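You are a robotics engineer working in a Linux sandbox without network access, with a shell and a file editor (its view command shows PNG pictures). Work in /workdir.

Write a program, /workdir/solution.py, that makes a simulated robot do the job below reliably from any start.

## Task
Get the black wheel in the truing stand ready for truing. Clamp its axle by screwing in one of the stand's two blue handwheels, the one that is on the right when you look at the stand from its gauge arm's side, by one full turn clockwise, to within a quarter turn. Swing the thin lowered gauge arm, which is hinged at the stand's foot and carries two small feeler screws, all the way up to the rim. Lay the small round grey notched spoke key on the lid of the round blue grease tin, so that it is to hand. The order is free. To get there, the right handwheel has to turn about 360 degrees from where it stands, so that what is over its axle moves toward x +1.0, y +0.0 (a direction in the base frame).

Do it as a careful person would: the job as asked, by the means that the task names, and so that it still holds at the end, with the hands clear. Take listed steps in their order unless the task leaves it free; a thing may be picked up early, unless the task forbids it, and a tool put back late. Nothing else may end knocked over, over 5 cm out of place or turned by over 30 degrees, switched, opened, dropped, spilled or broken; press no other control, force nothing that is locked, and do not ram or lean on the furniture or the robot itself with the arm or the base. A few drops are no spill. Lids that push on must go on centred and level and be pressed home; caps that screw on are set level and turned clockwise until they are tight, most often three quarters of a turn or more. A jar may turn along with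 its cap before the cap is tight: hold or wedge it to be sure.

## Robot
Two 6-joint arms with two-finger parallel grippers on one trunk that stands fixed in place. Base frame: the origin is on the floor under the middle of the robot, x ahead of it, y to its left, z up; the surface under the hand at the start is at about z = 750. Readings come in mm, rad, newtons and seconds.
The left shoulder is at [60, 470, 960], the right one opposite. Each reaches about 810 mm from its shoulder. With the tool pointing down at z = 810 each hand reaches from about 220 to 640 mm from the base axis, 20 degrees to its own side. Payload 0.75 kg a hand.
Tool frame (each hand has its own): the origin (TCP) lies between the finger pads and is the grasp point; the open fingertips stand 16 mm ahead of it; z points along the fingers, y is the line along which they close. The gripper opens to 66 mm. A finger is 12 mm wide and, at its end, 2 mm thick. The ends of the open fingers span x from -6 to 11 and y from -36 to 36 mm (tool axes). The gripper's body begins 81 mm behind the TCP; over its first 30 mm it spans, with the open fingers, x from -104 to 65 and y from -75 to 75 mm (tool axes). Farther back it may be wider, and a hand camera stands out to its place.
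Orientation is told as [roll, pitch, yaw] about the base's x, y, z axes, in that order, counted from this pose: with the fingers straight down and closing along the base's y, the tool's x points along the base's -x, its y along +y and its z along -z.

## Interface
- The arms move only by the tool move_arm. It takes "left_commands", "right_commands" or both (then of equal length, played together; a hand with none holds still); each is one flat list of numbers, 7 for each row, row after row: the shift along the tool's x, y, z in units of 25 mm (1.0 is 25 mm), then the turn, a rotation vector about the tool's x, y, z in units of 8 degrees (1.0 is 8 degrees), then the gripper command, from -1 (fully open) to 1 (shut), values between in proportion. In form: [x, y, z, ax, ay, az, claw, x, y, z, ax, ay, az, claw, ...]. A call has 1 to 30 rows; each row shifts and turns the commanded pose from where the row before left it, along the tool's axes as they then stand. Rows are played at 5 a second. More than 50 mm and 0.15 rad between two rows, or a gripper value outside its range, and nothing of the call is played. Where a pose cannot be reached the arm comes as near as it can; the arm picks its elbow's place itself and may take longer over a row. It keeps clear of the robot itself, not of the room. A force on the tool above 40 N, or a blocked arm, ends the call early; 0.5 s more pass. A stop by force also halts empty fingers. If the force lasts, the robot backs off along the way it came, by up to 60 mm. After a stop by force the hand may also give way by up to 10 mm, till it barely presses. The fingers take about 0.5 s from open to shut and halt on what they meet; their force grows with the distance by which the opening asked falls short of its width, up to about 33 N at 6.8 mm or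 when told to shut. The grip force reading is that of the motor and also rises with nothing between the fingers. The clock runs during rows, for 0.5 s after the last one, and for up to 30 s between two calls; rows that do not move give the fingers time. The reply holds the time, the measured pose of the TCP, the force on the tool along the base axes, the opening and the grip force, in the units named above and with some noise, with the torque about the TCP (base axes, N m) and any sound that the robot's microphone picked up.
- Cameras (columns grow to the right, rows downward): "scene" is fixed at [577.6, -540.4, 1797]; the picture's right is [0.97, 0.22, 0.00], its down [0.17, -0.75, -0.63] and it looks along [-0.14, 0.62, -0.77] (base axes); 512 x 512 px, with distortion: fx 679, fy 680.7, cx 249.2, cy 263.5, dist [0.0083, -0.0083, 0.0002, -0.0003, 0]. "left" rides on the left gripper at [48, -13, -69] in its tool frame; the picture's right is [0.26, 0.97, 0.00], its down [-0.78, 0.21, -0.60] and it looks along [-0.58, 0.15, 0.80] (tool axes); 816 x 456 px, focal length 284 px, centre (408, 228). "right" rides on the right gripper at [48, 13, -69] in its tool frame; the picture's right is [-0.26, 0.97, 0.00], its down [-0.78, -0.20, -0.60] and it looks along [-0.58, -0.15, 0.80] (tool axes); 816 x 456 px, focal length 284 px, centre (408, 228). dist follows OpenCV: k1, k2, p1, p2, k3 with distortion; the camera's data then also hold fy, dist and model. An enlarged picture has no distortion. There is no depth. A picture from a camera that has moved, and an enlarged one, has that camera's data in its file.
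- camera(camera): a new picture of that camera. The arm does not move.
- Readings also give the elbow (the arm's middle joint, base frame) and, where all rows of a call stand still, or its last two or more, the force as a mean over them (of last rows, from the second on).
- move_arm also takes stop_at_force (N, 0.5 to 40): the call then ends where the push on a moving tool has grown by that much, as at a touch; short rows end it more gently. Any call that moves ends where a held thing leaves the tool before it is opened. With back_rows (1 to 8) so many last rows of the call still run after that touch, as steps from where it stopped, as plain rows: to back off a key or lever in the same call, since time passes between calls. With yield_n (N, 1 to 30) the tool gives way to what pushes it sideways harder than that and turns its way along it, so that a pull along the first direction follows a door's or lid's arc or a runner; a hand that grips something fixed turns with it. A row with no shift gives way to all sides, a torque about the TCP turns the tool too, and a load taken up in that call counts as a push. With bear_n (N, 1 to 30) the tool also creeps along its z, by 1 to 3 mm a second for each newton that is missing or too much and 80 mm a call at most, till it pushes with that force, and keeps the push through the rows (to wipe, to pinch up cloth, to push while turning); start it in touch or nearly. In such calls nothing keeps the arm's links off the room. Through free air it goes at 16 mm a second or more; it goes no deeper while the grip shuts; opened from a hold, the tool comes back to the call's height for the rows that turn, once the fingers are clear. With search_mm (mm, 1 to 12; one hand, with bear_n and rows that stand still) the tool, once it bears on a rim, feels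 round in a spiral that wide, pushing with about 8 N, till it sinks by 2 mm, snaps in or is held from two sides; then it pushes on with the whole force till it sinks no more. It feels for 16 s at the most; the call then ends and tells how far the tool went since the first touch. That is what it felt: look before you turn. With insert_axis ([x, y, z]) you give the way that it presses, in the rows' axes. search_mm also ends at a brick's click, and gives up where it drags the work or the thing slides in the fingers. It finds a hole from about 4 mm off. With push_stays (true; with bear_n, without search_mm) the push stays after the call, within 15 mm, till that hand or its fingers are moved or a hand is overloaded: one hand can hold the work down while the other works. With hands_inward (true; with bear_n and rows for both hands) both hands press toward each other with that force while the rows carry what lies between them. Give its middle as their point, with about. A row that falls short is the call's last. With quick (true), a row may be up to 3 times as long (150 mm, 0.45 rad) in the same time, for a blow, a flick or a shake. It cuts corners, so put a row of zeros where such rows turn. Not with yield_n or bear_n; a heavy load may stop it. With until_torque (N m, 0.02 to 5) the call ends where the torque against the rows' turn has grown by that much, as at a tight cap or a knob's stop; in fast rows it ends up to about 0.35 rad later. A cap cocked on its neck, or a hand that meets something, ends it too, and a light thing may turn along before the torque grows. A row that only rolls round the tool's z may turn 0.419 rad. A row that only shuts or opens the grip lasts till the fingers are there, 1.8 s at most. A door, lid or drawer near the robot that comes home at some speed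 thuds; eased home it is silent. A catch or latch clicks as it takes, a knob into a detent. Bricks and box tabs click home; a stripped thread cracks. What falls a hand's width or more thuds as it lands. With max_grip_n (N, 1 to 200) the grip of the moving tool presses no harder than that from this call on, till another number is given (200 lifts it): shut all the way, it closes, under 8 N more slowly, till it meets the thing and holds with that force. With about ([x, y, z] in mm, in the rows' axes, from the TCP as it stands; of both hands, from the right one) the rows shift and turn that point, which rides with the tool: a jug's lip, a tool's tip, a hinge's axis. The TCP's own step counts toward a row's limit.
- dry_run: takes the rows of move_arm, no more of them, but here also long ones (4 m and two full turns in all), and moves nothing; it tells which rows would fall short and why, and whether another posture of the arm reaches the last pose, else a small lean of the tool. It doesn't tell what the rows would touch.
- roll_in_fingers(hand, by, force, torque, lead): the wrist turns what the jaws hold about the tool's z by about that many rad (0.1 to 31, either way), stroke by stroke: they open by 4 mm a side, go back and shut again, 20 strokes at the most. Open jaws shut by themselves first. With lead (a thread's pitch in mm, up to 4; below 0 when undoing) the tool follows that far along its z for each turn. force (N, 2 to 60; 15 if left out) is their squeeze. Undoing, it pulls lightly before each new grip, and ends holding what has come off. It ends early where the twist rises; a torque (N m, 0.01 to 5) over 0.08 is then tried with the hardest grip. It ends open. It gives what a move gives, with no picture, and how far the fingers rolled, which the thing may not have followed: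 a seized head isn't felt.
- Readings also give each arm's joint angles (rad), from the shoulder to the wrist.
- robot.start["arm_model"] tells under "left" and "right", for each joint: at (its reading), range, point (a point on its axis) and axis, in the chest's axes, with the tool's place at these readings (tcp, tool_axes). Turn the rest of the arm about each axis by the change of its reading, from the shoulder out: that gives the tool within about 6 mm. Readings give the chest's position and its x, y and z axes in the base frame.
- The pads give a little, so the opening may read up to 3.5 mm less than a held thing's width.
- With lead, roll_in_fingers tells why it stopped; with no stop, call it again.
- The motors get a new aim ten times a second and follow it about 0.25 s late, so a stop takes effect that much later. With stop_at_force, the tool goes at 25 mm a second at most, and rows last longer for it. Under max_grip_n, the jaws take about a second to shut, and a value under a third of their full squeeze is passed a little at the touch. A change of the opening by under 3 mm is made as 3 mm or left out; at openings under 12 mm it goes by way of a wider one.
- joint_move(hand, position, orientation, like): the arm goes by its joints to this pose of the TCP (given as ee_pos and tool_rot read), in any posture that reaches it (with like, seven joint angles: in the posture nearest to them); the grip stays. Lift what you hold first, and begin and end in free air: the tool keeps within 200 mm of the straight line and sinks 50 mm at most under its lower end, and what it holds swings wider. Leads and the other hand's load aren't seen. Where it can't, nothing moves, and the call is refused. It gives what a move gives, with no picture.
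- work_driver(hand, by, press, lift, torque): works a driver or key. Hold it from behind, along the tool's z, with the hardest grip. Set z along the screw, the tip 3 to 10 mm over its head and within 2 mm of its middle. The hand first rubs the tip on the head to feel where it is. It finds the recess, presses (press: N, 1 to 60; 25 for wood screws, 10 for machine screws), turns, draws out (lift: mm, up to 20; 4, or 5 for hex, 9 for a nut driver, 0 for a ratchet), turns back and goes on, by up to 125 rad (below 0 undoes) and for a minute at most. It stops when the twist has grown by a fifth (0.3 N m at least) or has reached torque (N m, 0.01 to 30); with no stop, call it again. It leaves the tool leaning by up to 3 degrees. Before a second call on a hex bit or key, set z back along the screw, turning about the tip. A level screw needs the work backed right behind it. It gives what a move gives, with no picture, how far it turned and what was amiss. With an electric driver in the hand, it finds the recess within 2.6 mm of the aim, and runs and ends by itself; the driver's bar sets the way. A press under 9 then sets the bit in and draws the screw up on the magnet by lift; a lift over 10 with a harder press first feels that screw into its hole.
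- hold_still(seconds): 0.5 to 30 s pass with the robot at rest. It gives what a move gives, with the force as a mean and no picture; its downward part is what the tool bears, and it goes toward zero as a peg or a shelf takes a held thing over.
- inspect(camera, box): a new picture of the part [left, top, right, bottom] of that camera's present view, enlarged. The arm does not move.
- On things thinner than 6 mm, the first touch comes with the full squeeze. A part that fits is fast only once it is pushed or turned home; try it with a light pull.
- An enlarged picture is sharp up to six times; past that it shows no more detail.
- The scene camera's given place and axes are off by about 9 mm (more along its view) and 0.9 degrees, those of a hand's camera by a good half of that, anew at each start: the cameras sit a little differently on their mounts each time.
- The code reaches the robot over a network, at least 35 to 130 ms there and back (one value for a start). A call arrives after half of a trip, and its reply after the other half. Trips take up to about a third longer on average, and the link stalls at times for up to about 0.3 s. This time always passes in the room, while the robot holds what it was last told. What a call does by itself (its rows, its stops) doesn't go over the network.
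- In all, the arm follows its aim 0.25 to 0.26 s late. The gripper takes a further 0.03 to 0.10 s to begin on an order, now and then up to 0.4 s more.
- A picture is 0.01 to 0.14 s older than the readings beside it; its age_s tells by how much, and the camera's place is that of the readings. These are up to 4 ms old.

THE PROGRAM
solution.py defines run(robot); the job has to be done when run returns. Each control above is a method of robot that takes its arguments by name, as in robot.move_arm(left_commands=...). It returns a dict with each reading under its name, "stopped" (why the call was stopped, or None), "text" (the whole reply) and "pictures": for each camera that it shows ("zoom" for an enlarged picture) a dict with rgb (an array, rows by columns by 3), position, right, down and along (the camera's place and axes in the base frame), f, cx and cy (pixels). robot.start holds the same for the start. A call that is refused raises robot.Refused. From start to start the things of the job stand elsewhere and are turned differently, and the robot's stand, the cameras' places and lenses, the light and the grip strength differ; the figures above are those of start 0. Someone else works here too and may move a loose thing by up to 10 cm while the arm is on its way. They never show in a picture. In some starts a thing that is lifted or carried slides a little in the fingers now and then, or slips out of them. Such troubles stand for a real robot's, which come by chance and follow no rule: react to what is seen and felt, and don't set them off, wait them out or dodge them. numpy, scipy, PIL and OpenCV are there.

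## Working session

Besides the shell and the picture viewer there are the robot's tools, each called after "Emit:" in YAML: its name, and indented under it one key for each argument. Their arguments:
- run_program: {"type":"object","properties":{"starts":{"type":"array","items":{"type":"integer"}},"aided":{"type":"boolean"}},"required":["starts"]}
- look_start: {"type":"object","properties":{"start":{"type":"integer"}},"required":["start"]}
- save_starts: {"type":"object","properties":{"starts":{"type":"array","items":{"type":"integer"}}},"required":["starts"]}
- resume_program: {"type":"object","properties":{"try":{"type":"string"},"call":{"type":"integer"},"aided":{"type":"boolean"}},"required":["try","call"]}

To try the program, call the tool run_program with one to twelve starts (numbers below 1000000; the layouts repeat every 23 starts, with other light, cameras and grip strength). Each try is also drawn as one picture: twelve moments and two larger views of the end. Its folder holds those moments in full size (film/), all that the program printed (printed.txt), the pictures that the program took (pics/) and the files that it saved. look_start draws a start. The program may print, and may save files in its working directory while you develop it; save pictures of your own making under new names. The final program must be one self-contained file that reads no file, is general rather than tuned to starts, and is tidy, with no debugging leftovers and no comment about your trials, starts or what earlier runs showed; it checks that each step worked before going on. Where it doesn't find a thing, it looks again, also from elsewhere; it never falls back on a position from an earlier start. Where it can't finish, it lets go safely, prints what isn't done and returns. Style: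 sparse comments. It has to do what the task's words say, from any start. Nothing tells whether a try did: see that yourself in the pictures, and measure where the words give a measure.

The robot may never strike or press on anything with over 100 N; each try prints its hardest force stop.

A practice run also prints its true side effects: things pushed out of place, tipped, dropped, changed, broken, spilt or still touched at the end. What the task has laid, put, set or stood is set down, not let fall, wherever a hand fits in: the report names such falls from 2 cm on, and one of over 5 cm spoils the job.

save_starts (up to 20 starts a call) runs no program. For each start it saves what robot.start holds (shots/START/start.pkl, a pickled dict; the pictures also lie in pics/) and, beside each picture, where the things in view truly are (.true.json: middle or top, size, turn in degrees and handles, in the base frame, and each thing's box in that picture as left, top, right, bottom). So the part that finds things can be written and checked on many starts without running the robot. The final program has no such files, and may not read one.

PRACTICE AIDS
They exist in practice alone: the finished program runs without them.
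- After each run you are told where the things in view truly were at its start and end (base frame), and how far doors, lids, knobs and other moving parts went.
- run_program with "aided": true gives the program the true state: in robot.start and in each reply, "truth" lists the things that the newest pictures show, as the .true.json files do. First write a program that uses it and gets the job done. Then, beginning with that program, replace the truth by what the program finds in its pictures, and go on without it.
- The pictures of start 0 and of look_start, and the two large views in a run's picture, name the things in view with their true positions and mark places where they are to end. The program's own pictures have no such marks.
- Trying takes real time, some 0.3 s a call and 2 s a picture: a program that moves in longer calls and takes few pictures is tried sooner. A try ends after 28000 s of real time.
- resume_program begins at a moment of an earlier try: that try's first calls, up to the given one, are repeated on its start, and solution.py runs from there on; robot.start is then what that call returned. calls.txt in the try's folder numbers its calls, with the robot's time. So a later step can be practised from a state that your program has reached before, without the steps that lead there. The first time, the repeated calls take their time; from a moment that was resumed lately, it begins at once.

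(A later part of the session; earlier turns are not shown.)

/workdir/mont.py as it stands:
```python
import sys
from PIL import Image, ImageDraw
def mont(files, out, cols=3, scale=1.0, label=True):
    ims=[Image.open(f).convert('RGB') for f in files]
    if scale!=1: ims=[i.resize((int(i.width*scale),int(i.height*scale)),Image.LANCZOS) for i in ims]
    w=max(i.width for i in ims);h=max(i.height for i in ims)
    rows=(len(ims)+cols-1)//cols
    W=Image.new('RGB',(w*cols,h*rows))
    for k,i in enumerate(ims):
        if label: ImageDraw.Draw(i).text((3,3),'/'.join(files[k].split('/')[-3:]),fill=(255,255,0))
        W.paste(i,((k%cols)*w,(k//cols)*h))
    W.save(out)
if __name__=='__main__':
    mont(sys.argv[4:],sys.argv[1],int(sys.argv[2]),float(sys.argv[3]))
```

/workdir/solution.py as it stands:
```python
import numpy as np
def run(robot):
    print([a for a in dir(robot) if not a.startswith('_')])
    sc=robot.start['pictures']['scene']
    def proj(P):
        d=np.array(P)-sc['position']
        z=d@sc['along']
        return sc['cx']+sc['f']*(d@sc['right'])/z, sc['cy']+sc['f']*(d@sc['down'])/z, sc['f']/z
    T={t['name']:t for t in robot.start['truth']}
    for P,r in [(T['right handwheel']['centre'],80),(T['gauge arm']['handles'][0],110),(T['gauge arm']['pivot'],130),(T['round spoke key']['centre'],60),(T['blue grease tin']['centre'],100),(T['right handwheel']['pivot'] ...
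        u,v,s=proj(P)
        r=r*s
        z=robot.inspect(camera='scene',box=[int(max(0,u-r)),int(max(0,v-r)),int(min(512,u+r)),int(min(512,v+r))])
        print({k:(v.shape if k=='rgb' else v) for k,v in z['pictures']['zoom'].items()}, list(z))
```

View /workdir/pics/m.png

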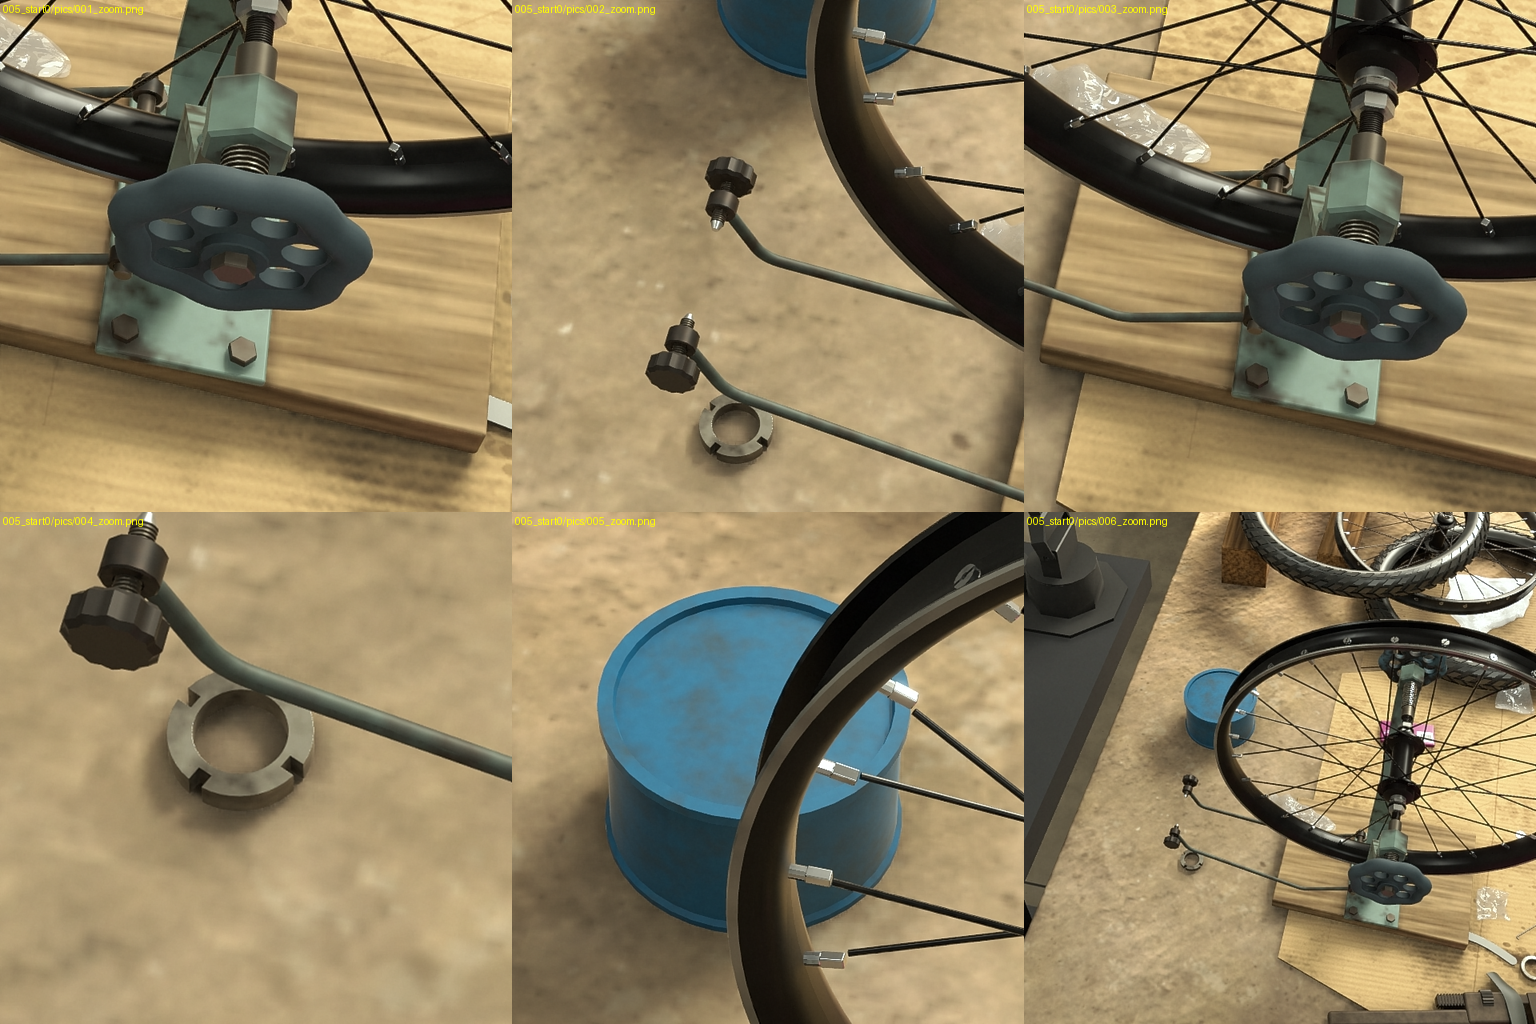

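View /workdir/pics/m2.png

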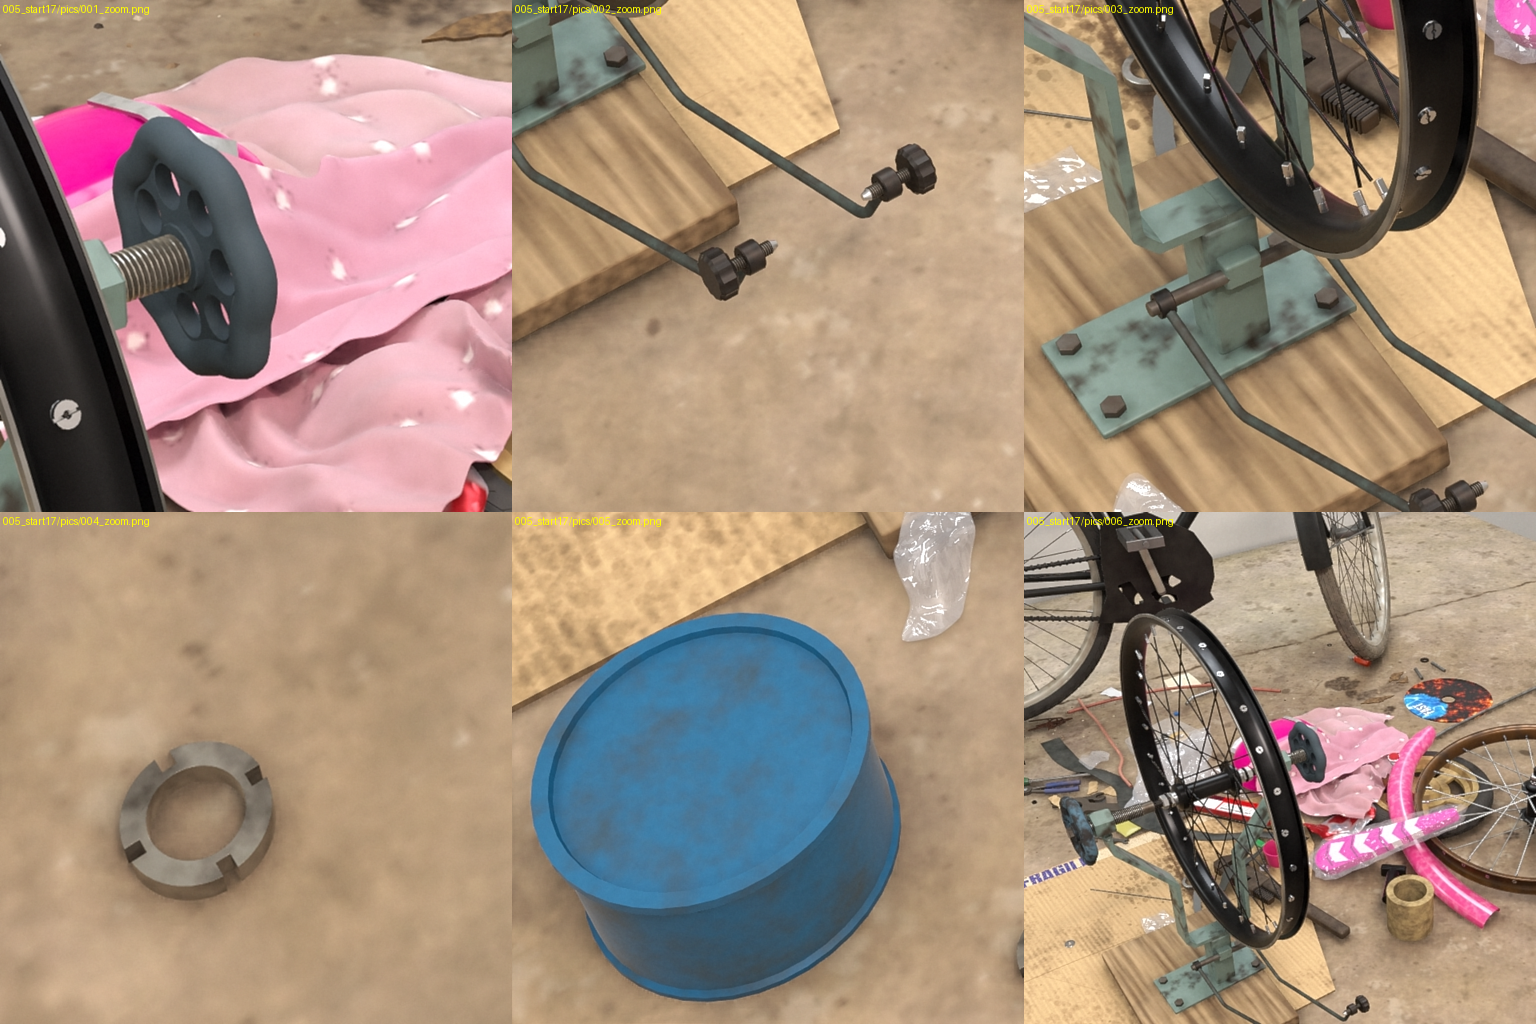

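```bash
mkdir -p /workdir/src; cd /workdir
cat > src/kin.py <<'E'
import numpy as np
from scipy.spatial.transform import Rotation

DOWN = np.diag([-1.0, 1.0, -1.0])
SIDE = {"left": -1.0, "right": 1.0}
LIMITS = np.array([[-3.05, 3.05], [-1.81, 1.22], [0.04, 3.10], [-3.05, 3.05], [-1.83, 2.19], [-3.05, 3.05]])

def unit(v):
    v = np.asarray(v, float)
    return v / np.linalg.norm(v, axis=-1, keepdims=True)

def rot(v):
    return Rotation.from_rotvec(v).as_matrix()

def rotvec(R):
    return Rotation.from_matrix(R).as_rotvec()

def Rz(a): return rot([0,0,a])
def Ry(a): return rot([0,a,0])
def Rx(a): return rot([a,0,0])

def shoulder(hand):
    return np.array([60.0, -470.0 * SIDE[hand], 960.0])

def fk(hand, q):
    s = SIDE[hand]
    A = Rz(s*q[0])
    e = shoulder(hand) + A @ Ry(q[1]) @ [60, 0, 300]
    F = A @ Ry(q[1]+q[2])
    w = e + 300*F[:,2]
    R = F @ Rz(s*q[3]) @ Ry(q[4]) @ Rz(s*q[5])
    return w + 200*R[:,2], R

def ik(hand, p, R):
    s = SIDE[hand]
    d = p - 200*R[:,2] - shoulder(hand)
    L = np.hypot(60,300); D = np.linalg.norm(d)
    if D > L+300-1: return []
    a = np.arctan2(d[1], d[0])
    lean = np.arctan2(np.hypot(d[0],d[1]), d[2]) - np.arccos((L*L+D*D-9e4)/(2*L*D))
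    q1 = lean - np.arctan2(60,300)
    q2 = np.pi - np.arccos((L*L+9e4-D*D)/(600*L)) + np.arctan2(60,300)
    M = (Rz(a) @ Ry(q1+q2)).T @ R
    out=[]
    for f in (1,-1):
        q = np.array([s*a, q1, q2, s*np.arctan2(f*M[1,2], f*M[0,2]), f*np.arccos(np.clip(M[2,2],-1,1)), s*np.arctan2(f*M[2,1], -f*M[2,0])])
        if (q>LIMITS[:,0]).all() and (q<LIMITS[:,1]).all(): out.append(q)
    return out

def pose(r, hand):
    return np.array(r[hand+'_ee_pos'],float), Rotation.from_euler('xyz', r[hand+'_tool_rot']).as_matrix() @ DOWN
def joints(r, hand):
    return np.delete(np.array(r[hand+'_joint angles'],float),2)
def frame(z, y):
    z=unit(z); y=unit(y-z*np.dot(y,z)); return np.column_stack([np.cross(y,z),y,z])
def euler(R):
    return Rotation.from_matrix(R@DOWN).as_euler('xyz').tolist()
def rows_between(p0,R0,p1,R1,claw,step=25,turn=0.12):
    n=int(max(1,np.ceil(np.linalg.norm(p1-p0)/step),np.ceil(np.linalg.norm(rotvec(R0.T@R1))/turn)))
    rv=rotvec(R0.T@R1)/n; out=[];R=R0
    for i in range(n):
        out+= list(R.T@(p1-p0)/n/25)+list(rv/np.radians(8))+[claw]; R=R@rot(rv)
    return [float(x) for x in out]
E
cat > src/exp1.py <<'E'
import time, pickle, os
np.set_printoptions(precision=2,suppress=True,linewidth=200)
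def run(robot):
    print(os.getcwd(), os.path.exists('/workdir/src/kin.py'))
    log=[]
    def show(tag,r,p=None,R=None,h='right'):
        pm,Rm=pose(r,h); pf,Rf=fk(h,joints(r,h))
        print(tag,'t',r['time_s'],'pics',list(r.get('pictures',{})),'pos',pm,'fk-err',pf-pm,np.degrees(rotvec(Rf@Rm.T)),'F',r[h+'_wrist_force'],'w',r[h+'_width'],r['stopped'])
        if p is not None: print('    meas-cmd',pm-p,np.degrees(rotvec(Rm@R.T)))
        log.append((tag,r))
    def jm(h,p,R):
        q=ik(h,p,R); print('ik',q)
        t=time.time()
        r=robot.joint_move(hand=h,position=[float(x) for x in p],orientation=euler(R),like=np.insert(q[0],2,0).tolist())
        print('real',time.time()-t)
        show('jm',r,p,R,h); return r
    r=robot.start
    p,R=pose(r,'right')
    for claw in (-1,0,1,-1):
        t=time.time()
        r=robot.move_arm(right_commands=[0,0,0,0,0,0,claw]*3,left_commands=[0,0,0,0,0,0,claw]*3)
        print('real',time.time()-t)
        show('still',r,p,R)
    print(r['text'])
    H=np.array([656,-133,1092.])
    R=frame([0.5,0.8,-0.5],np.array([-0.8,0.5,0])); p=H+[-110,-130,10]
    r=jm('right',p,R)
    print(r['text'])
    log.append(('cam',robot.camera(camera='right')))
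    for i in range(2):
        r=robot.move_arm(right_commands=[0,0,0,0,0,0,-1]*2); show('still',r,p,R)
    for d in ([0,0,20],[0,0,-20],[5,0,0],[5,0,0],[0,5,0]):
        p2=p+d
        r=robot.move_arm(right_commands=rows_between(p,R,p2,R,-1)); p=p2; show('mv%s'%d,r,p,R)
    R2=frame([1,0,0],np.array([0,1.,0.048])); p2=H+[-130,0,0]
    print(robot.dry_run(right_commands=rows_between(p,R,p2,R2,-1))['text'])
    r=robot.move_arm(right_commands=rows_between(p,R,p2,R2,-1)); p,R=p2,R2; show('pre',r,p,R)
    p2=H+[-80,0,0]
    r=robot.move_arm(right_commands=rows_between(p,R,p2,R2,-1)); p,R=p2,R2; show('pre2',r,p,R)
    sc=robot.start['pictures']['scene']
    d=p-100*R[:,2]-sc['position']; z=d@sc['along']; u,v=sc['cx']+sc['f']*(d@sc['right'])/z, sc['cy']+sc['f']*(d@sc['down'])/z; k=190*sc['f']/z
    log.append(('zoom',robot.inspect(camera='scene',box=[int(max(0,u-k)),int(max(0,v-k)),int(min(512,u+k)),int(min(512,v+k))])))
    log.append(('zoom',robot.inspect(camera='right',box=[300,100,500,300])))
    R=frame([0.5,-0.6,-0.9],np.array([0.6,0.5,0])); p=np.array([330,170,960.])
    r=jm('left',p,R)
    log.append(('cam',robot.camera(camera='left')))
    pickle.dump(log,open('log.pkl','wb'))
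E
cat src/kin.py src/exp1.py > solution.py
```

```text
(no output)
```

Emit:
run_program:
  starts: [0]
  aided: true

```text
start 0: the program ran to its end; ended at 19 s after 20 calls; force stops 0; side effects: none; picture: runs/006_start0/film.png
truly, at the start (base frame, mm): right handwheel middle [656.0, -133.0, 1092.0], turned to -360.0 degrees (shut 2160.0, open -3240.0); gauge arm middle [512.0, 26.0, 856.0], turned to 30.2 degrees (shut 0.0, open 32.0); round spoke key middle [401.0, 35.0, 753.0], turned -174.0 degrees; blue grease tin middle [382.0, 310.0, 786.0], turned 16.0 degrees
truly, at the end (base frame, mm): right handwheel middle [656.0, -133.0, 1092.0], turned to -360.0 degrees (shut 2160.0, open -3240.0); gauge arm middle [512.0, 26.0, 856.0], turned to 30.2 degrees (shut 0.0, open 32.0); round spoke key middle [401.0, 35.0, 753.0], turned -174.0 degrees; blue grease tin middle [382.0, 310.0, 786.0], turned 16.0 degrees; right axle cup middle [656.0, -73.0, 1095.0], slid to -2.0 (shut 12.0, open -18.0); left feeler screw middle [395.0, 63.0, 914.0], turned to 0.0 degrees (shut 2160.0, open -1440.0); hub flanges middle [656.0, 7.0, 1098.0], turned to -0.3 degrees (shut 0.0, open 4.0); wheel hub middle [656.0, 7.0, 1098.0], turned to 0.4 degrees (shut 0.0, open 4.0); black bicycle wheel axle middle [656.0, 7.0, 1098.0], turned to 0.8 degrees (shut 0.0, open 360.0); black bicycle wheel middle [656.0, 7.0, 1098.0], turned 89.0 degrees; spoke nipple middle [463.0, 6.0, 1103.0], turned to -75.0 degrees (shut 720.0, open -900.0); spoke nipple middle [480.0, 9.0, 1018.0], turned to -40.0 degrees (shut 720.0, open -900.0); spoke nipple middle [466.0, 11.0, 1060.0], turned to -220.0 degrees (shut 720.0, open -900.0); right feeler screw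 middle [395.0, -31.0, 910.0], turned to -0.0 degrees (shut 2160.0, open -1440.0); spoke nipple middle [469.0, 7.0, 1146.0], turned to -20.0 degrees (shut 720.0, open -900.0); spoke nipple middle [502.0, 14.0, 981.0], turned to -15.0 degrees (shut 720.0, open -900.0)
truly, parts that move: right handwheel turns from 2160 (shut) to -3240 (open) degrees: -360 at the start, -360 to -360 on the way, -360 at the end; gauge arm turns from 0 (shut) to 32 (open) degrees: 30.2 at the start, 30.2 to 30.2 on the way, 30.2 at the end; right axle cup slides from 12 (shut) to -18 (open) mm: -2 at the start, -2 to -2 on the way, -2 at the end; spoke nipple turns from 720 (shut) to -900 (open) degrees: -75 at the start, -75 to -75 on the way, -75 at the end; spoke nipple turns from 720 (shut) to -900 (open) degrees: -20 at the start, -20 to -20 on the way, -20 at the end; spoke nipple turns from 720 (shut) to -900 (open) degrees: -270 at the start, -270 to -270 on the way, -270 at the end; spoke nipple turns from 720 (shut) to -900 (open) degrees: -220 at the start, -220 to -220 on the way, -220 at the end; spoke nipple turns from 720 (shut) to -900 (open) degrees: -40 at the start, -40 to -40 on the way, -40 at the end
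os: [545.6, -265.2, 1099.4]
right_tool_rot: [-0.005, -1.07, 1.021]
right_wrist_force: [0.5, -1.8, 5.4]
right_ft_torque: [-0.07, 0.15, 0.26]
right_width: 65.8
right_gripper_force: 0.0
right_joint angles: [0.141, 0.143, 0.0, 1.606, 1.065, 0.878, -1.381]
right_elbow: [161.0, -456.0, 1248.0]
chest position: [-0.0, 0.0, 960.0]
chest axes: [[1.0, 0.0, 0.0], [0.0, 1.0, 0.0], [0.0, 0.0, 1.0]]
still t 8.7 pics [] pos [ 545.8 -264.8 1098.6] fk-err [ 0.75 -0.32 -0.24] [-0.15 -0.01 -0.16] F [-3.0, -1.9, 3.8] w 65.8 None
    meas-cmd [-0.2 -1.8 -3.4] [-0.56  0.35  0.33]
still t 9.7 pics [] pos [ 545.8 -264.8 1098.3] fk-err [0.34 0.66 0.06] [-0.05 -0.07  0.07] F [-3.2, -1.6, 3.5] w 65.8 None
    meas-cmd [-0.2 -1.8 -3.7] [-0.65  0.41  0.22]
mv[0, 0, 20] t 10.5 pics [] pos [ 546.5 -264.2 1107.6] fk-err [ 0.78 -0.22 -1.05] [-0.09  0.15 -0.02] F [-9.9, -0.7, -5.5] w 65.8 None
    meas-cmd [  0.5  -1.2 -14.4] [-0.6   1.43 -0.06]
mv[0, 0, -20] t 11.3 pics [] pos [ 545.7 -263.6 1099.3] fk-err [ 0.49 -0.24 -0.41] [-0.03 -0.03 -0.  ] F [3.2, 0.5, 6.4] w 65.8 None
    meas-cmd [-0.3 -0.6 -2.7] [-0.35  0.57  0.14]
mv[5, 0, 0] t 12.1 pics [] pos [ 548.3 -263.1 1094.6] fk-err [ 1.06 -0.36 -0.1 ] [-0.09 -0.09 -0.03] F [-15.1, -2.2, -4.4] w 65.8 None
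    meas-cmd [-2.7 -0.1 -7.4] [-0.3   0.96  0.11]
mv[5, 0, 0] t 12.8 pics [] pos [ 553.9 -263.  1094.7] fk-err [ 0.73 -0.29 -0.15] [ 0.02  0.04 -0.02] F [-16.6, -0.9, -4.1] w 65.8 None
    meas-cmd [-2.1  0.  -7.3] [-0.25  0.83  0.07]
mv[0, 5, 0] t 13.6 pics [] pos [ 554.4 -260.1 1094.4] fk-err [ 0.96 -0.16 -1.33] [-0.15  0.09 -0.04] F [-16.1, -4.5, -3.3] w 65.8 None
    meas-cmd [-1.6 -2.1 -7.6] [-0.14  0.99  0.14]
right hand would fall short: row 5, 6, 7, 8, 9, 10 (row 5: the arm can't take that pose from this posture; short by 11.0 mm and 0.087 rad; another posture of the arm reaches the last pose)
pre t 15.4 pics [] pos [ 548.5 -204.5 1077.3] fk-err [0.35 0.66 0.38] [-0.05 -0.08  0.03] F [14.5, 7.0, -3.0] w 65.8 None
    meas-cmd [ 22.5 -71.5 -14.7] [-10.28  16.16  33.48]
pre2 t 16.6 pics [] pos [ 583.4 -180.6 1075.7] fk-err [0.6  0.28 0.06] [-0.11 -0.01 -0.  ] F [-12.1, -9.7, 1.9] w 65.8 None
    meas-cmd [  7.4 -47.6 -16.3] [-9.77 14.98 33.37]
ik [array([ 0.82, -0.15,  2.26,  0.12,  0.32, -0.16]), array([ 0.82, -0.15,  2.26, -3.02, -0.32,  2.99])]
real 1.768265724182129
jm t 19.3 pics [] pos [330.7 171.1 959.8] fk-err [ 0.36 -0.31 -0.26] [0.02 0.04 0.06] F [2.1, -0.5, 7.8] w 65.9 None
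    meas-cmd [ 0.7  1.1 -0.2] [0.48 0.29 0.08]
```

```bash
cd /workdir; head -c 3500 runs/006_start0/printed.txt; ls runs/006_start0 runs/006_start0/pics; cat runs/006_start0/calls.txt | cut -c1-150
```

```text
/workdir/runs/006_start0 True
real 0.724085807800293
still t 1.2 pics [] pos [ 300.2 -469.7 1158.3] fk-err [ 0.05  0.08 -0.16] [-0.    0.08  0.04] F [-0.3, 1.4, -1.5] w 65.9 None
    meas-cmd [-0.1  0.   0. ] [0. 0. 0.]
real 1.095794439315796
still t 2.6 pics [] pos [ 300.1 -469.7 1158.3] fk-err [0.36 0.08 0.4 ] [-0.   -0.03  0.04] F [-0.4, 1.2, -2.3] w 33.0 None
    meas-cmd [-0.2  0.   0. ] [0. 0. 0.]
real 1.1234612464904785
still t 4.0 pics [] pos [ 300.1 -469.7 1158.4] fk-err [0.36 0.08 0.3 ] [-0.   -0.03  0.04] F [-3.8, 1.2, -3.7] w 0.0 None
    meas-cmd [-0.2  0.   0.1] [0. 0. 0.]
real 1.2369930744171143
still t 5.6 pics [] pos [ 300.2 -469.7 1158.5] fk-err [0.26 0.08 0.2 ] [-0.   -0.03  0.04] F [-3.6, 0.2, -4.8] w 65.8 None
    meas-cmd [-0.1  0.   0.2] [0. 0. 0.]
time_s: 5.6
left_ee_pos: [300.5, 470.2, 1157.7]
left_tool_rot: [0.0, 0.009, -0.002]
left_wrist_force: [-0.5, 0.7, -2.1]
left_mean force: [-1.16, 1.28, -1.9]
left_ft_torque: [-0.06, -0.33, -0.07]
left_width: 65.9
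left_gripper_force: 0.0
left_joint angles: [0.0, -0.335, 0.0, 1.585, 0.0, 1.901, -0.003]
left_elbow: [18.1, 470.0, 1263.1]
right_ee_pos: [300.2, -469.7, 1158.5]
right_tool_rot: [0.002, 0.007, 0.003]
right_wrist_force: [-3.6, 0.2, -4.8]
right_mean force: [-3.76, 0.83, -4.81]
right_ft_torque: [-0.09, -0.28, -0.01]
right_width: 65.8
right_gripper_force: 0.1
right_joint angles: [0.0, -0.337, 0.0, 1.583, 0.002, 1.902, -0.003]
right_elbow: [17.0, -469.9, 1263.1]
left joints allow a turn about the tool's z of: [2.967, -2.967]
right joints allow a turn about the tool's z of: [2.967, -2.967]
chest position: [-0.0, 0.0, 960.0]
chest axes: [[1.0, 0.0, 0.0], [0.0, 1.0, 0.0], [0.0, 0.0, 1.0]]
ik [array([ 0.14,  0.14,  1.61,  1.08,  0.87, -1.38]), array([ 0.14,  0.14,  1.61, -2.06, -0.87,  1.76])]
real 1.748286247253418
jm t 7.6 pics [] pos [ 545.6 -265.2 1099.4] fk-err [ 0.31  0.14 -0.22] [-0.01 -0.01  0.03] F [0.5, -1.8, 5.4] w 65.8 None
    meas-cmd [-0.4 -2.2 -2.6] [-0.73  0.29  0.25]
time_s: 7.6
left_ee_pos: [300.4, 470.2, 1157.8]
left_tool_rot: [0.002, 0.009, -0.002]
left_wrist_force: [-0.6, 1.5, -1.3]
left_ft_torque: [-0.07, -0.3, -0.07]
left_width: 65.9
left_gripper_force: 0.1
left_joint angles: [0.0, -0.335, 0.0, 1.585, -0.002, 1.902, -0.003]
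left_elbow: [18.1, 470.0, 1263.1]
right_ee_pos: [545.6, -265.2, 1099.4]
right_tool_rot: [-0.005, -1.07, 1.021]
right_wrist_force: [0.5, -1.8, 5.4]
right_ft_torque: [-0.07, 0.15, 0.26]
right_width: 65.8
right_gripper_force: 0.0
right_joint angles: [0.141, 0.143, 0.0, 1.606, 1.065, 0.878, -1.381]
right_elbow: [161.0, -456.0, 1248.0]
chest position: [-0.0, 0.0, 960.0]
chest axes: [[1.0, 0.0, 0.0], [0.0, 1.0, 0.0], [0.0, 0.0, 1.0]]
still t 8.7 pics [] pos [ 545.8 -264.8 1098.6] fk-err [ 0.75 -0.32 -0.24] [-0.15 -0.01 -0.16] F [-3.0, -1.9, 3.8] w 65.8 None
    meas-cmd [-0.2 -1.8 -3.4] [-0.56  0.35  0.33]
still t 9.7 pics [] pos [ 545.8 -264.8 1098.3] fk-err [0.34 0.66 0.06] [-0.05 -0.07  0.07] F [-3.2, -1.6, 3.5] w 65.8 None
    meas-cmd [-0.2 -1.8 -3.7] [-0.65  0.41  0.22]
mv[0, 0, 20] t 10.5 pics [] pos [ 546.5 -264.2 1107.6] fk-err [ 0.78 -0.22 -1.05] [-0.09  0.15 -0.02] F [-9.9, -0.7, -5.5] w 65.8 None
    meas-cmd [  0.5  -1.2 -14.4] [-0.6   1.43 -0.06]
mv[0, 0, -20] t 11.3 pics [] pos [ 545.7 -263.6 1099.3] fk-err [ 0.49 -0.24 -0.41] [-0.03 -0.03 -0.  ] F [3.2, 0.5, 6.4] w 65.8 None
    meas-cmd [-0.3 -0.6 -2.7] [-0.35  0.57  0.14]
mv[5, 0, 0] t 12.1 pics [] pos [ 548.3 -263.1 1094.6] fk-err [ 1.06 -0.36 -0.1 ] [-0.09 -0.09 -0runs/006_start0:
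calls.txt
film
film.png
log.pkl
pics
printed.txt
solution.py

runs/006_start0/pics:
000_left.json
000_left.png
000_right.json
000_right.png
000_scene.json
000_scene.png
007_right.json
007_right.png
020_zoom.json
020_zoom.png
021_zoom.json
021_zoom.png
023_left.json
023_left.png
1 1.2 s move_arm
2 2.6 s move_arm
3 4.0 s move_arm
4 5.6 s move_arm
5 7.6 s joint_move
6 7.7 s camera
7 8.7 s move_arm
8 9.7 s move_arm
9 10.5 s move_arm
10 11.3 s move_arm
11 12.1 s move_arm
12 12.8 s move_arm
13 13.6 s move_arm
14 13.7 s dry_run
15 15.4 s move_arm
16 16.6 s move_arm
17 16.6 s inspect
18 16.7 s inspect
19 19.3 s joint_move
20 19.4 s camera
```

View /workdir/runs/006_start0/film.png

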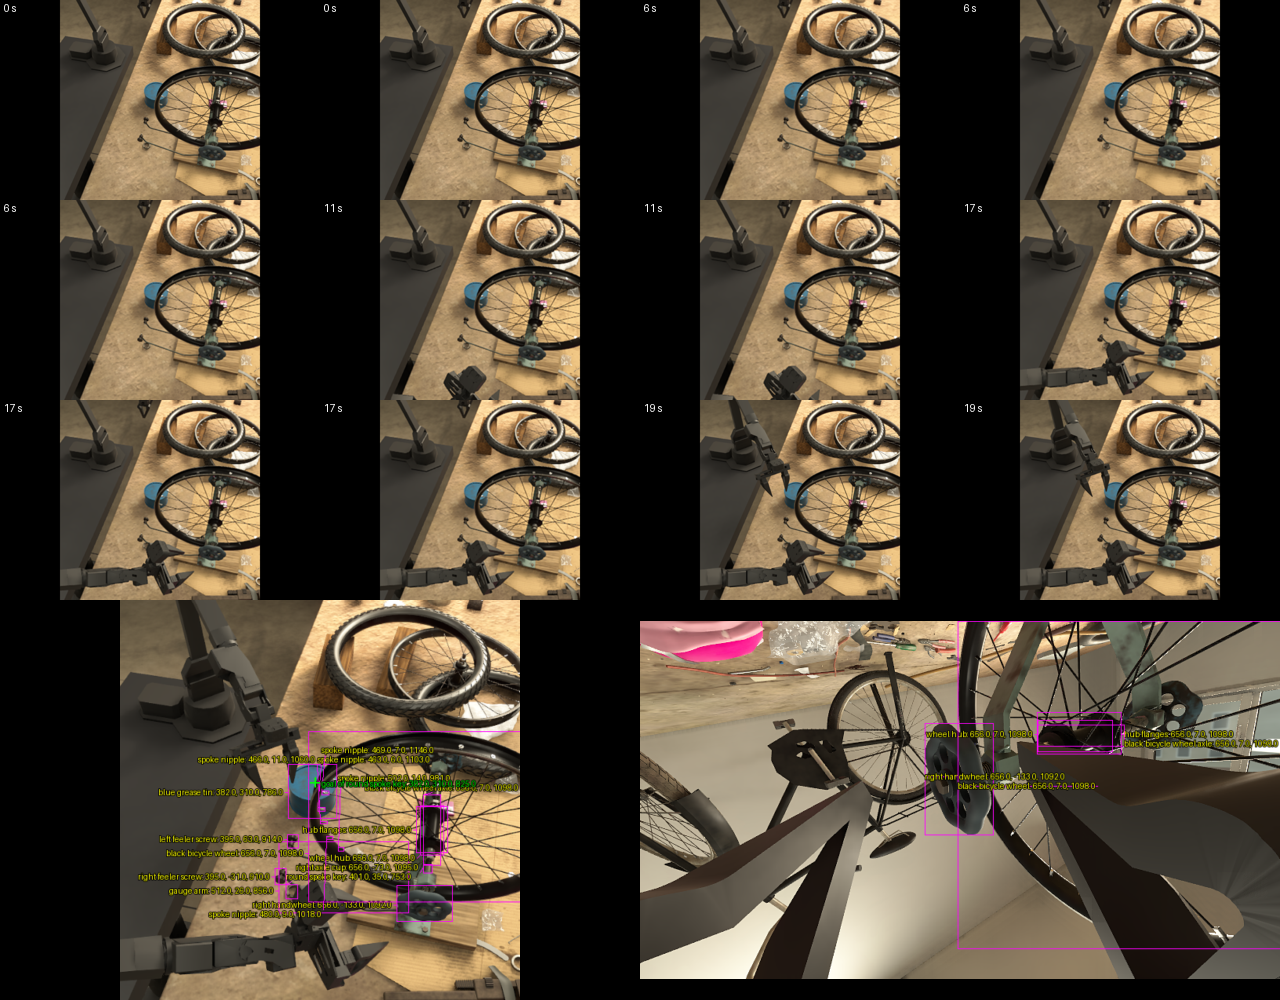

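```bash
cd /workdir; python3 - <<'E'
import sys,pickle; sys.path.insert(0,'src')
from kin import *
np.set_printoptions(precision=2,suppress=True,linewidth=200)
log=pickle.load(open('runs/006_start0/log.pkl','rb'))
for t,r in log:
    if t.startswith('pre') or t.startswith('mv[0, 5'): print(t,joints(r,'right'), r['right_elbow'])
print([r for t,r in log if t=='pre'][0]['text'])
H=np.array([656,-133,1092.])
R=frame([0.5,0.8,-0.5],np.array([-0.8,0.5,0])); p=H+[-100,-125,10]
R2=frame([1,0,0],np.array([0,1.,0.048])); p2=H+[-130,0,0]
for s in np.linspace(0,1,11):
    print(s,ik('right',p+s*(p2-p),R@rot(s*rotvec(R.T@R2))))
E
python3 mont.py pics/m.png 2 1 runs/006_start0/pics/0{07_right,23_left,20_zoom,21_zoom}.png
```

```text
mv[0, 5, 0] [ 0.15  0.18  1.57  1.07  0.87 -1.37] [171.0, -453.0, 1243.9]
pre [ 0.46  0.1   1.86  2.11  0.13 -2.2 ] [140.1, -431.2, 1253.0]
pre2 [ 0.47  0.23  1.7   2.11  0.11 -2.19] [173.1, -412.1, 1238.9]
time_s: 15.4
left_ee_pos: [300.3, 470.1, 1157.7]
left_tool_rot: [0.002, 0.01, -0.004]
left_wrist_force: [-0.3, 0.5, -0.2]
left_ft_torque: [-0.04, -0.14, -0.04]
left_width: 65.9
left_gripper_force: 0.1
left_joint angles: [0.0, -0.335, 0.0, 1.585, -0.002, 1.902, -0.003]
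left_elbow: [18.1, 470.0, 1263.1]
right_ee_pos: [548.5, -204.5, 1077.3]
right_tool_rot: [-0.132, -1.251, 0.714]
right_wrist_force: [14.5, 7.0, -3.0]
right_ft_torque: [0.09, -0.16, 0.24]
right_width: 65.8
right_gripper_force: 0.0
right_joint angles: [0.459, 0.099, 0.0, 1.857, 2.114, 0.129, -2.199]
right_elbow: [140.1, -431.2, 1253.0]
right hand out of reach, approached as far as the arm can: row 5 (row 5: the arm can't take that pose from this posture; short by 10.0 mm and 0.087 rad)
right joints allow a turn about the tool's z of: [5.411, -0.873]
chest position: [-0.0, 0.0, 960.0]
chest axes: [[1.0, 0.0, 0.0], [0.0, 1.0, 0.0], [0.0, 0.0, 1.0]]
0.0 [array([ 0.15,  0.17,  1.56,  1.07,  0.87, -1.36]), array([ 0.15,  0.17,  1.56, -2.07, -0.87,  1.78])]
0.1 [array([ 0.21,  0.12,  1.66,  1.14,  0.69, -1.39]), array([ 0.21,  0.12,  1.66, -2.  , -0.69,  1.75])]
0.2 [array([ 0.28,  0.09,  1.75,  1.24,  0.5 , -1.44]), array([ 0.28,  0.09,  1.75, -1.91, -0.5 ,  1.7 ])]
0.30000000000000004 [array([ 0.36,  0.06,  1.81,  1.41,  0.32, -1.56]), array([ 0.36,  0.06,  1.81, -1.73, -0.32,  1.59])]
0.4 [array([ 0.44,  0.06,  1.86,  1.92,  0.15, -2.01]), array([ 0.44,  0.06,  1.86, -1.22, -0.15,  1.13])]
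0.5 [array([ 0.53,  0.07,  1.88, -2.88,  0.15,  2.85]), array([ 0.53,  0.07,  1.88,  0.26, -0.15, -0.29])]
0.6000000000000001 [array([ 0.62,  0.1 ,  1.88, -2.34,  0.31,  2.37]), array([ 0.62,  0.1 ,  1.88,  0.8 , -0.31, -0.77])]
0.7000000000000001 [array([ 0.7 ,  0.14,  1.86, -2.16,  0.49,  2.25]), array([ 0.7 ,  0.14,  1.86,  0.99, -0.49, -0.89])]
0.8 [array([ 0.78,  0.2 ,  1.82, -2.05,  0.66,  2.21]), array([ 0.78,  0.2 ,  1.82,  1.09, -0.66, -0.93])]
0.9 [array([ 0.85,  0.27,  1.76, -1.97,  0.82,  2.18]), array([ 0.85,  0.27,  1.76,  1.18, -0.82, -0.96])]
1.0 [array([ 0.9 ,  0.35,  1.67, -1.9 ,  0.98,  2.17]), array([ 0.9 ,  0.35,  1.67,  1.24, -0.98, -0.98])]
```

View /workdir/pics/m.png

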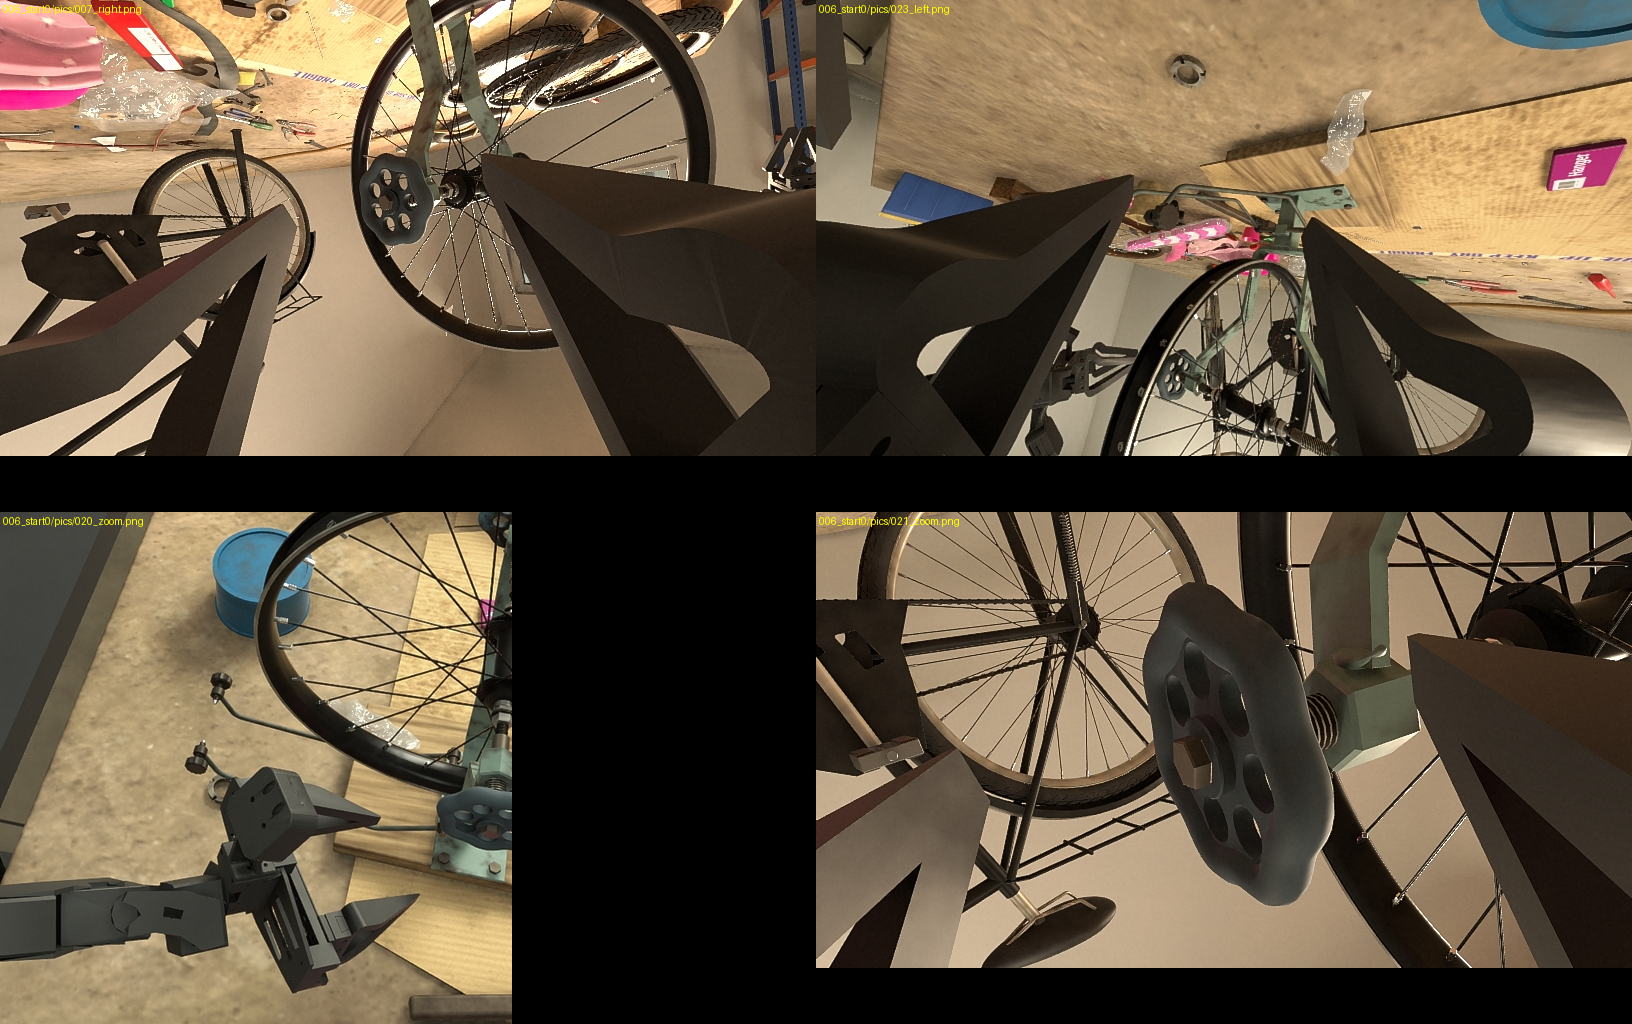

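```bash
cd /workdir
cat > dev.py <<'E'
import sys,json,pickle,glob,os
sys.path.insert(0,'/workdir/src')
import numpy as np, cv2
from PIL import Image
np.set_printoptions(precision=2,suppress=True,linewidth=200)
def loadpic(f):
    p=json.load(open(f.replace('.png','.json')))
    p={k:(np.array(v) if isinstance(v,list) else v) for k,v in p.items()}
    p['rgb']=np.array(Image.open(f).convert('RGB')); return p
def truth(i):
    i=i%23
    T={}
    for c in ['scene','left','right']:
        for t in json.load(open(f'/workdir/shots/{i}/pics/000_{c}.true.json'))['things']: T.setdefault(t['name'],t)
    h=T['right handwheel']; a=np.array(h['axis']); yaw=0. if abs(a[0])<.1 else -np.pi/4
    v=np.array([-np.sin(yaw),np.cos(yaw),0])
    c=np.array(h['centre'])+139.6*v; c[2]=1098.4
    return dict(c=c,yaw=yaw,key=np.array(T['round spoke key']['centre']),tin=np.array(T['blue grease tin']['centre']),keyyaw=T['round spoke key']['yaw'])
def start(i): return pickle.load(open(f'/workdir/shots/{i}/start.pkl','rb'))
def grid(ims,out,cols=3):
    h=max(i.shape[0] for i in ims);w=max(i.shape[1] for i in ims);rows=(len(ims)+cols-1)//cols
    W=np.zeros((h*rows,w*cols,3),np.uint8)
    for k,i in enumerate(ims):
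        if i.ndim==2: i=np.dstack([i]*3)
        W[k//cols*h:k//cols*h+i.shape[0],k%cols*w:k%cols*w+i.shape[1]]=i
    Image.fromarray(W).save(out)
E
cat > ba.py <<'E'
from dev import *
from kin import *
from scipy.optimize import least_squares
obs=[]
def add(s,n,ox,oy,d):
    p=loadpic(f'runs/005_start{s}/pics/00{n}_zoom.png')
    for k,(u,v) in d.items(): obs.append((s,p,k,np.array([u-ox,v-oy])))
add(0,2,512,0,{'knob+':(730,173),'collar+':(722,204),'tip+':(716,229),'b2+':(772,259),'knob-':(673,370),'collar-':(681,338),'tip-':(688,315),'b2-':(738,397),'key':(736,426)})
add(0,3,1024,0,{'b1-':(1120,316),'hinge-':(1255,318),'boltn-':(1257,374),'boltf-':(1357,392),'platen-':(1233,390),'platef-':(1377,420),'hw':(1354,298),'hinge+':(1276,176),'boardn-':(1040,350)})
add(0,5,512,512,{'tin':(755,703)})
add(17,2,512,0,{'knob-':(915,168),'collar-':(886,184),'tip-':(863,197),'b2-':(866,212),'b1-':(688,103),'knob+':(718,272),'collar+':(750,257),'tip+':(777,245),'b1+':(527,173),'boltn-':(616,55),'platen-':(646,68),'boardn-':(738,203)})
add(17,3,1024,0,{'hinge+':(1161,304),'b1+':(1243,416),'b1-':(1397,342),'platef+':(1041,346),'platen+':(1105,435),'platen-':(1357,310),'boltf+':(1068,341),'boltn+':(1114,404),'boltn-':(1327,296),'boardn-':(1447,440)})
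add(17,1,0,0,{'hw':(195,248)})
add(17,4,0,512,{'key':(196,812)})
add(17,5,512,512,{'tin':(702,761)})
names=sorted({k.rstrip('+-') for _,_,k,_ in obs}-{'key','tin','hw'})
def res(x,pr=False):
    cams={0:x[:6],17:x[6:12]}; P={n:x[12+3*i:15+3*i] for i,n in enumerate(names)}
    out=[]
    for s,p,k,uv in obs:
        T=TT[s]; S=Rz(T['yaw'])@Rx(0.048)
        if k=='key': X=T['key']+[0,0,4]
        elif k=='tin': X=T['tin']+[0,0,36]
        elif k=='hw': X=T['c']+S@[0,-139.6,0]
        else: X=T['c']+S@(P[k[:-1]]*[1,1 if k[-1]=='+' else -1,1])
        c=cams[s]; R=rot(c[3:])@np.column_stack([p['right'],p['down'],p['along']])
        d=R.T@(X-p['position']-c[:3]); e=d[:2]/d[2]*p['f']+[p['cx'],p['cy']]-uv
        out+=list(e/3)
        if pr: print(s,k,e)
    for c in cams.values(): out+=list(c[:3]/7)+list(c[3:]/0.01)
    out+=list(P['knob']-[-261,47,-186.3])+[P['tip'][0]+261,P['tip'][2]+186.3,P['hinge'][0]+18,P['hinge'][2]+259.6]
    return np.array(out)
TT={s:truth(s) for s in (0,17)}
r=least_squares(res,np.r_[np.zeros(12),np.tile([-100,30,-200.],len(names))])
print(np.abs(r.fun).max(),r.fun.std()); print(r.x[:3],np.degrees(r.x[3:6]),r.x[6:9],np.degrees(r.x[9:12]))
for i,n in enumerate(names): print(n,r.x[12+3*i:15+3*i])
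pickle.dump({0:r.x[:6],17:r.x[6:12]},open('ba_cams.pkl','wb'))
E
python3 ba.py; python3 mont.py pics/m.png 3 1 runs/005_start13/pics/00{2,3,6}_zoom.png
```

```text
9.691165459302018 3.2339640799868126
[ 4.13 -6.67 51.94] [-2.02  1.33 -2.69] [ 37.23  67.68 -22.49] [-3.33  0.76 -4.39]
b1 [ -91.55   44.01 -280.82]
b2 [-243.24   36.97 -226.79]
boardn [-128.96   51.16 -325.51]
boltf [  40.12   60.27 -319.37]
boltn [  -9.52   58.39 -322.6 ]
collar [-263.62   34.66 -185.86]
hinge [ -18.07   42.53 -261.05]
knob [-262.59   49.22 -185.91]
platef [  52.33   70.18 -327.55]
platen [ -21.4    68.93 -328.35]
tip [-262.8    22.23 -186.64]
```

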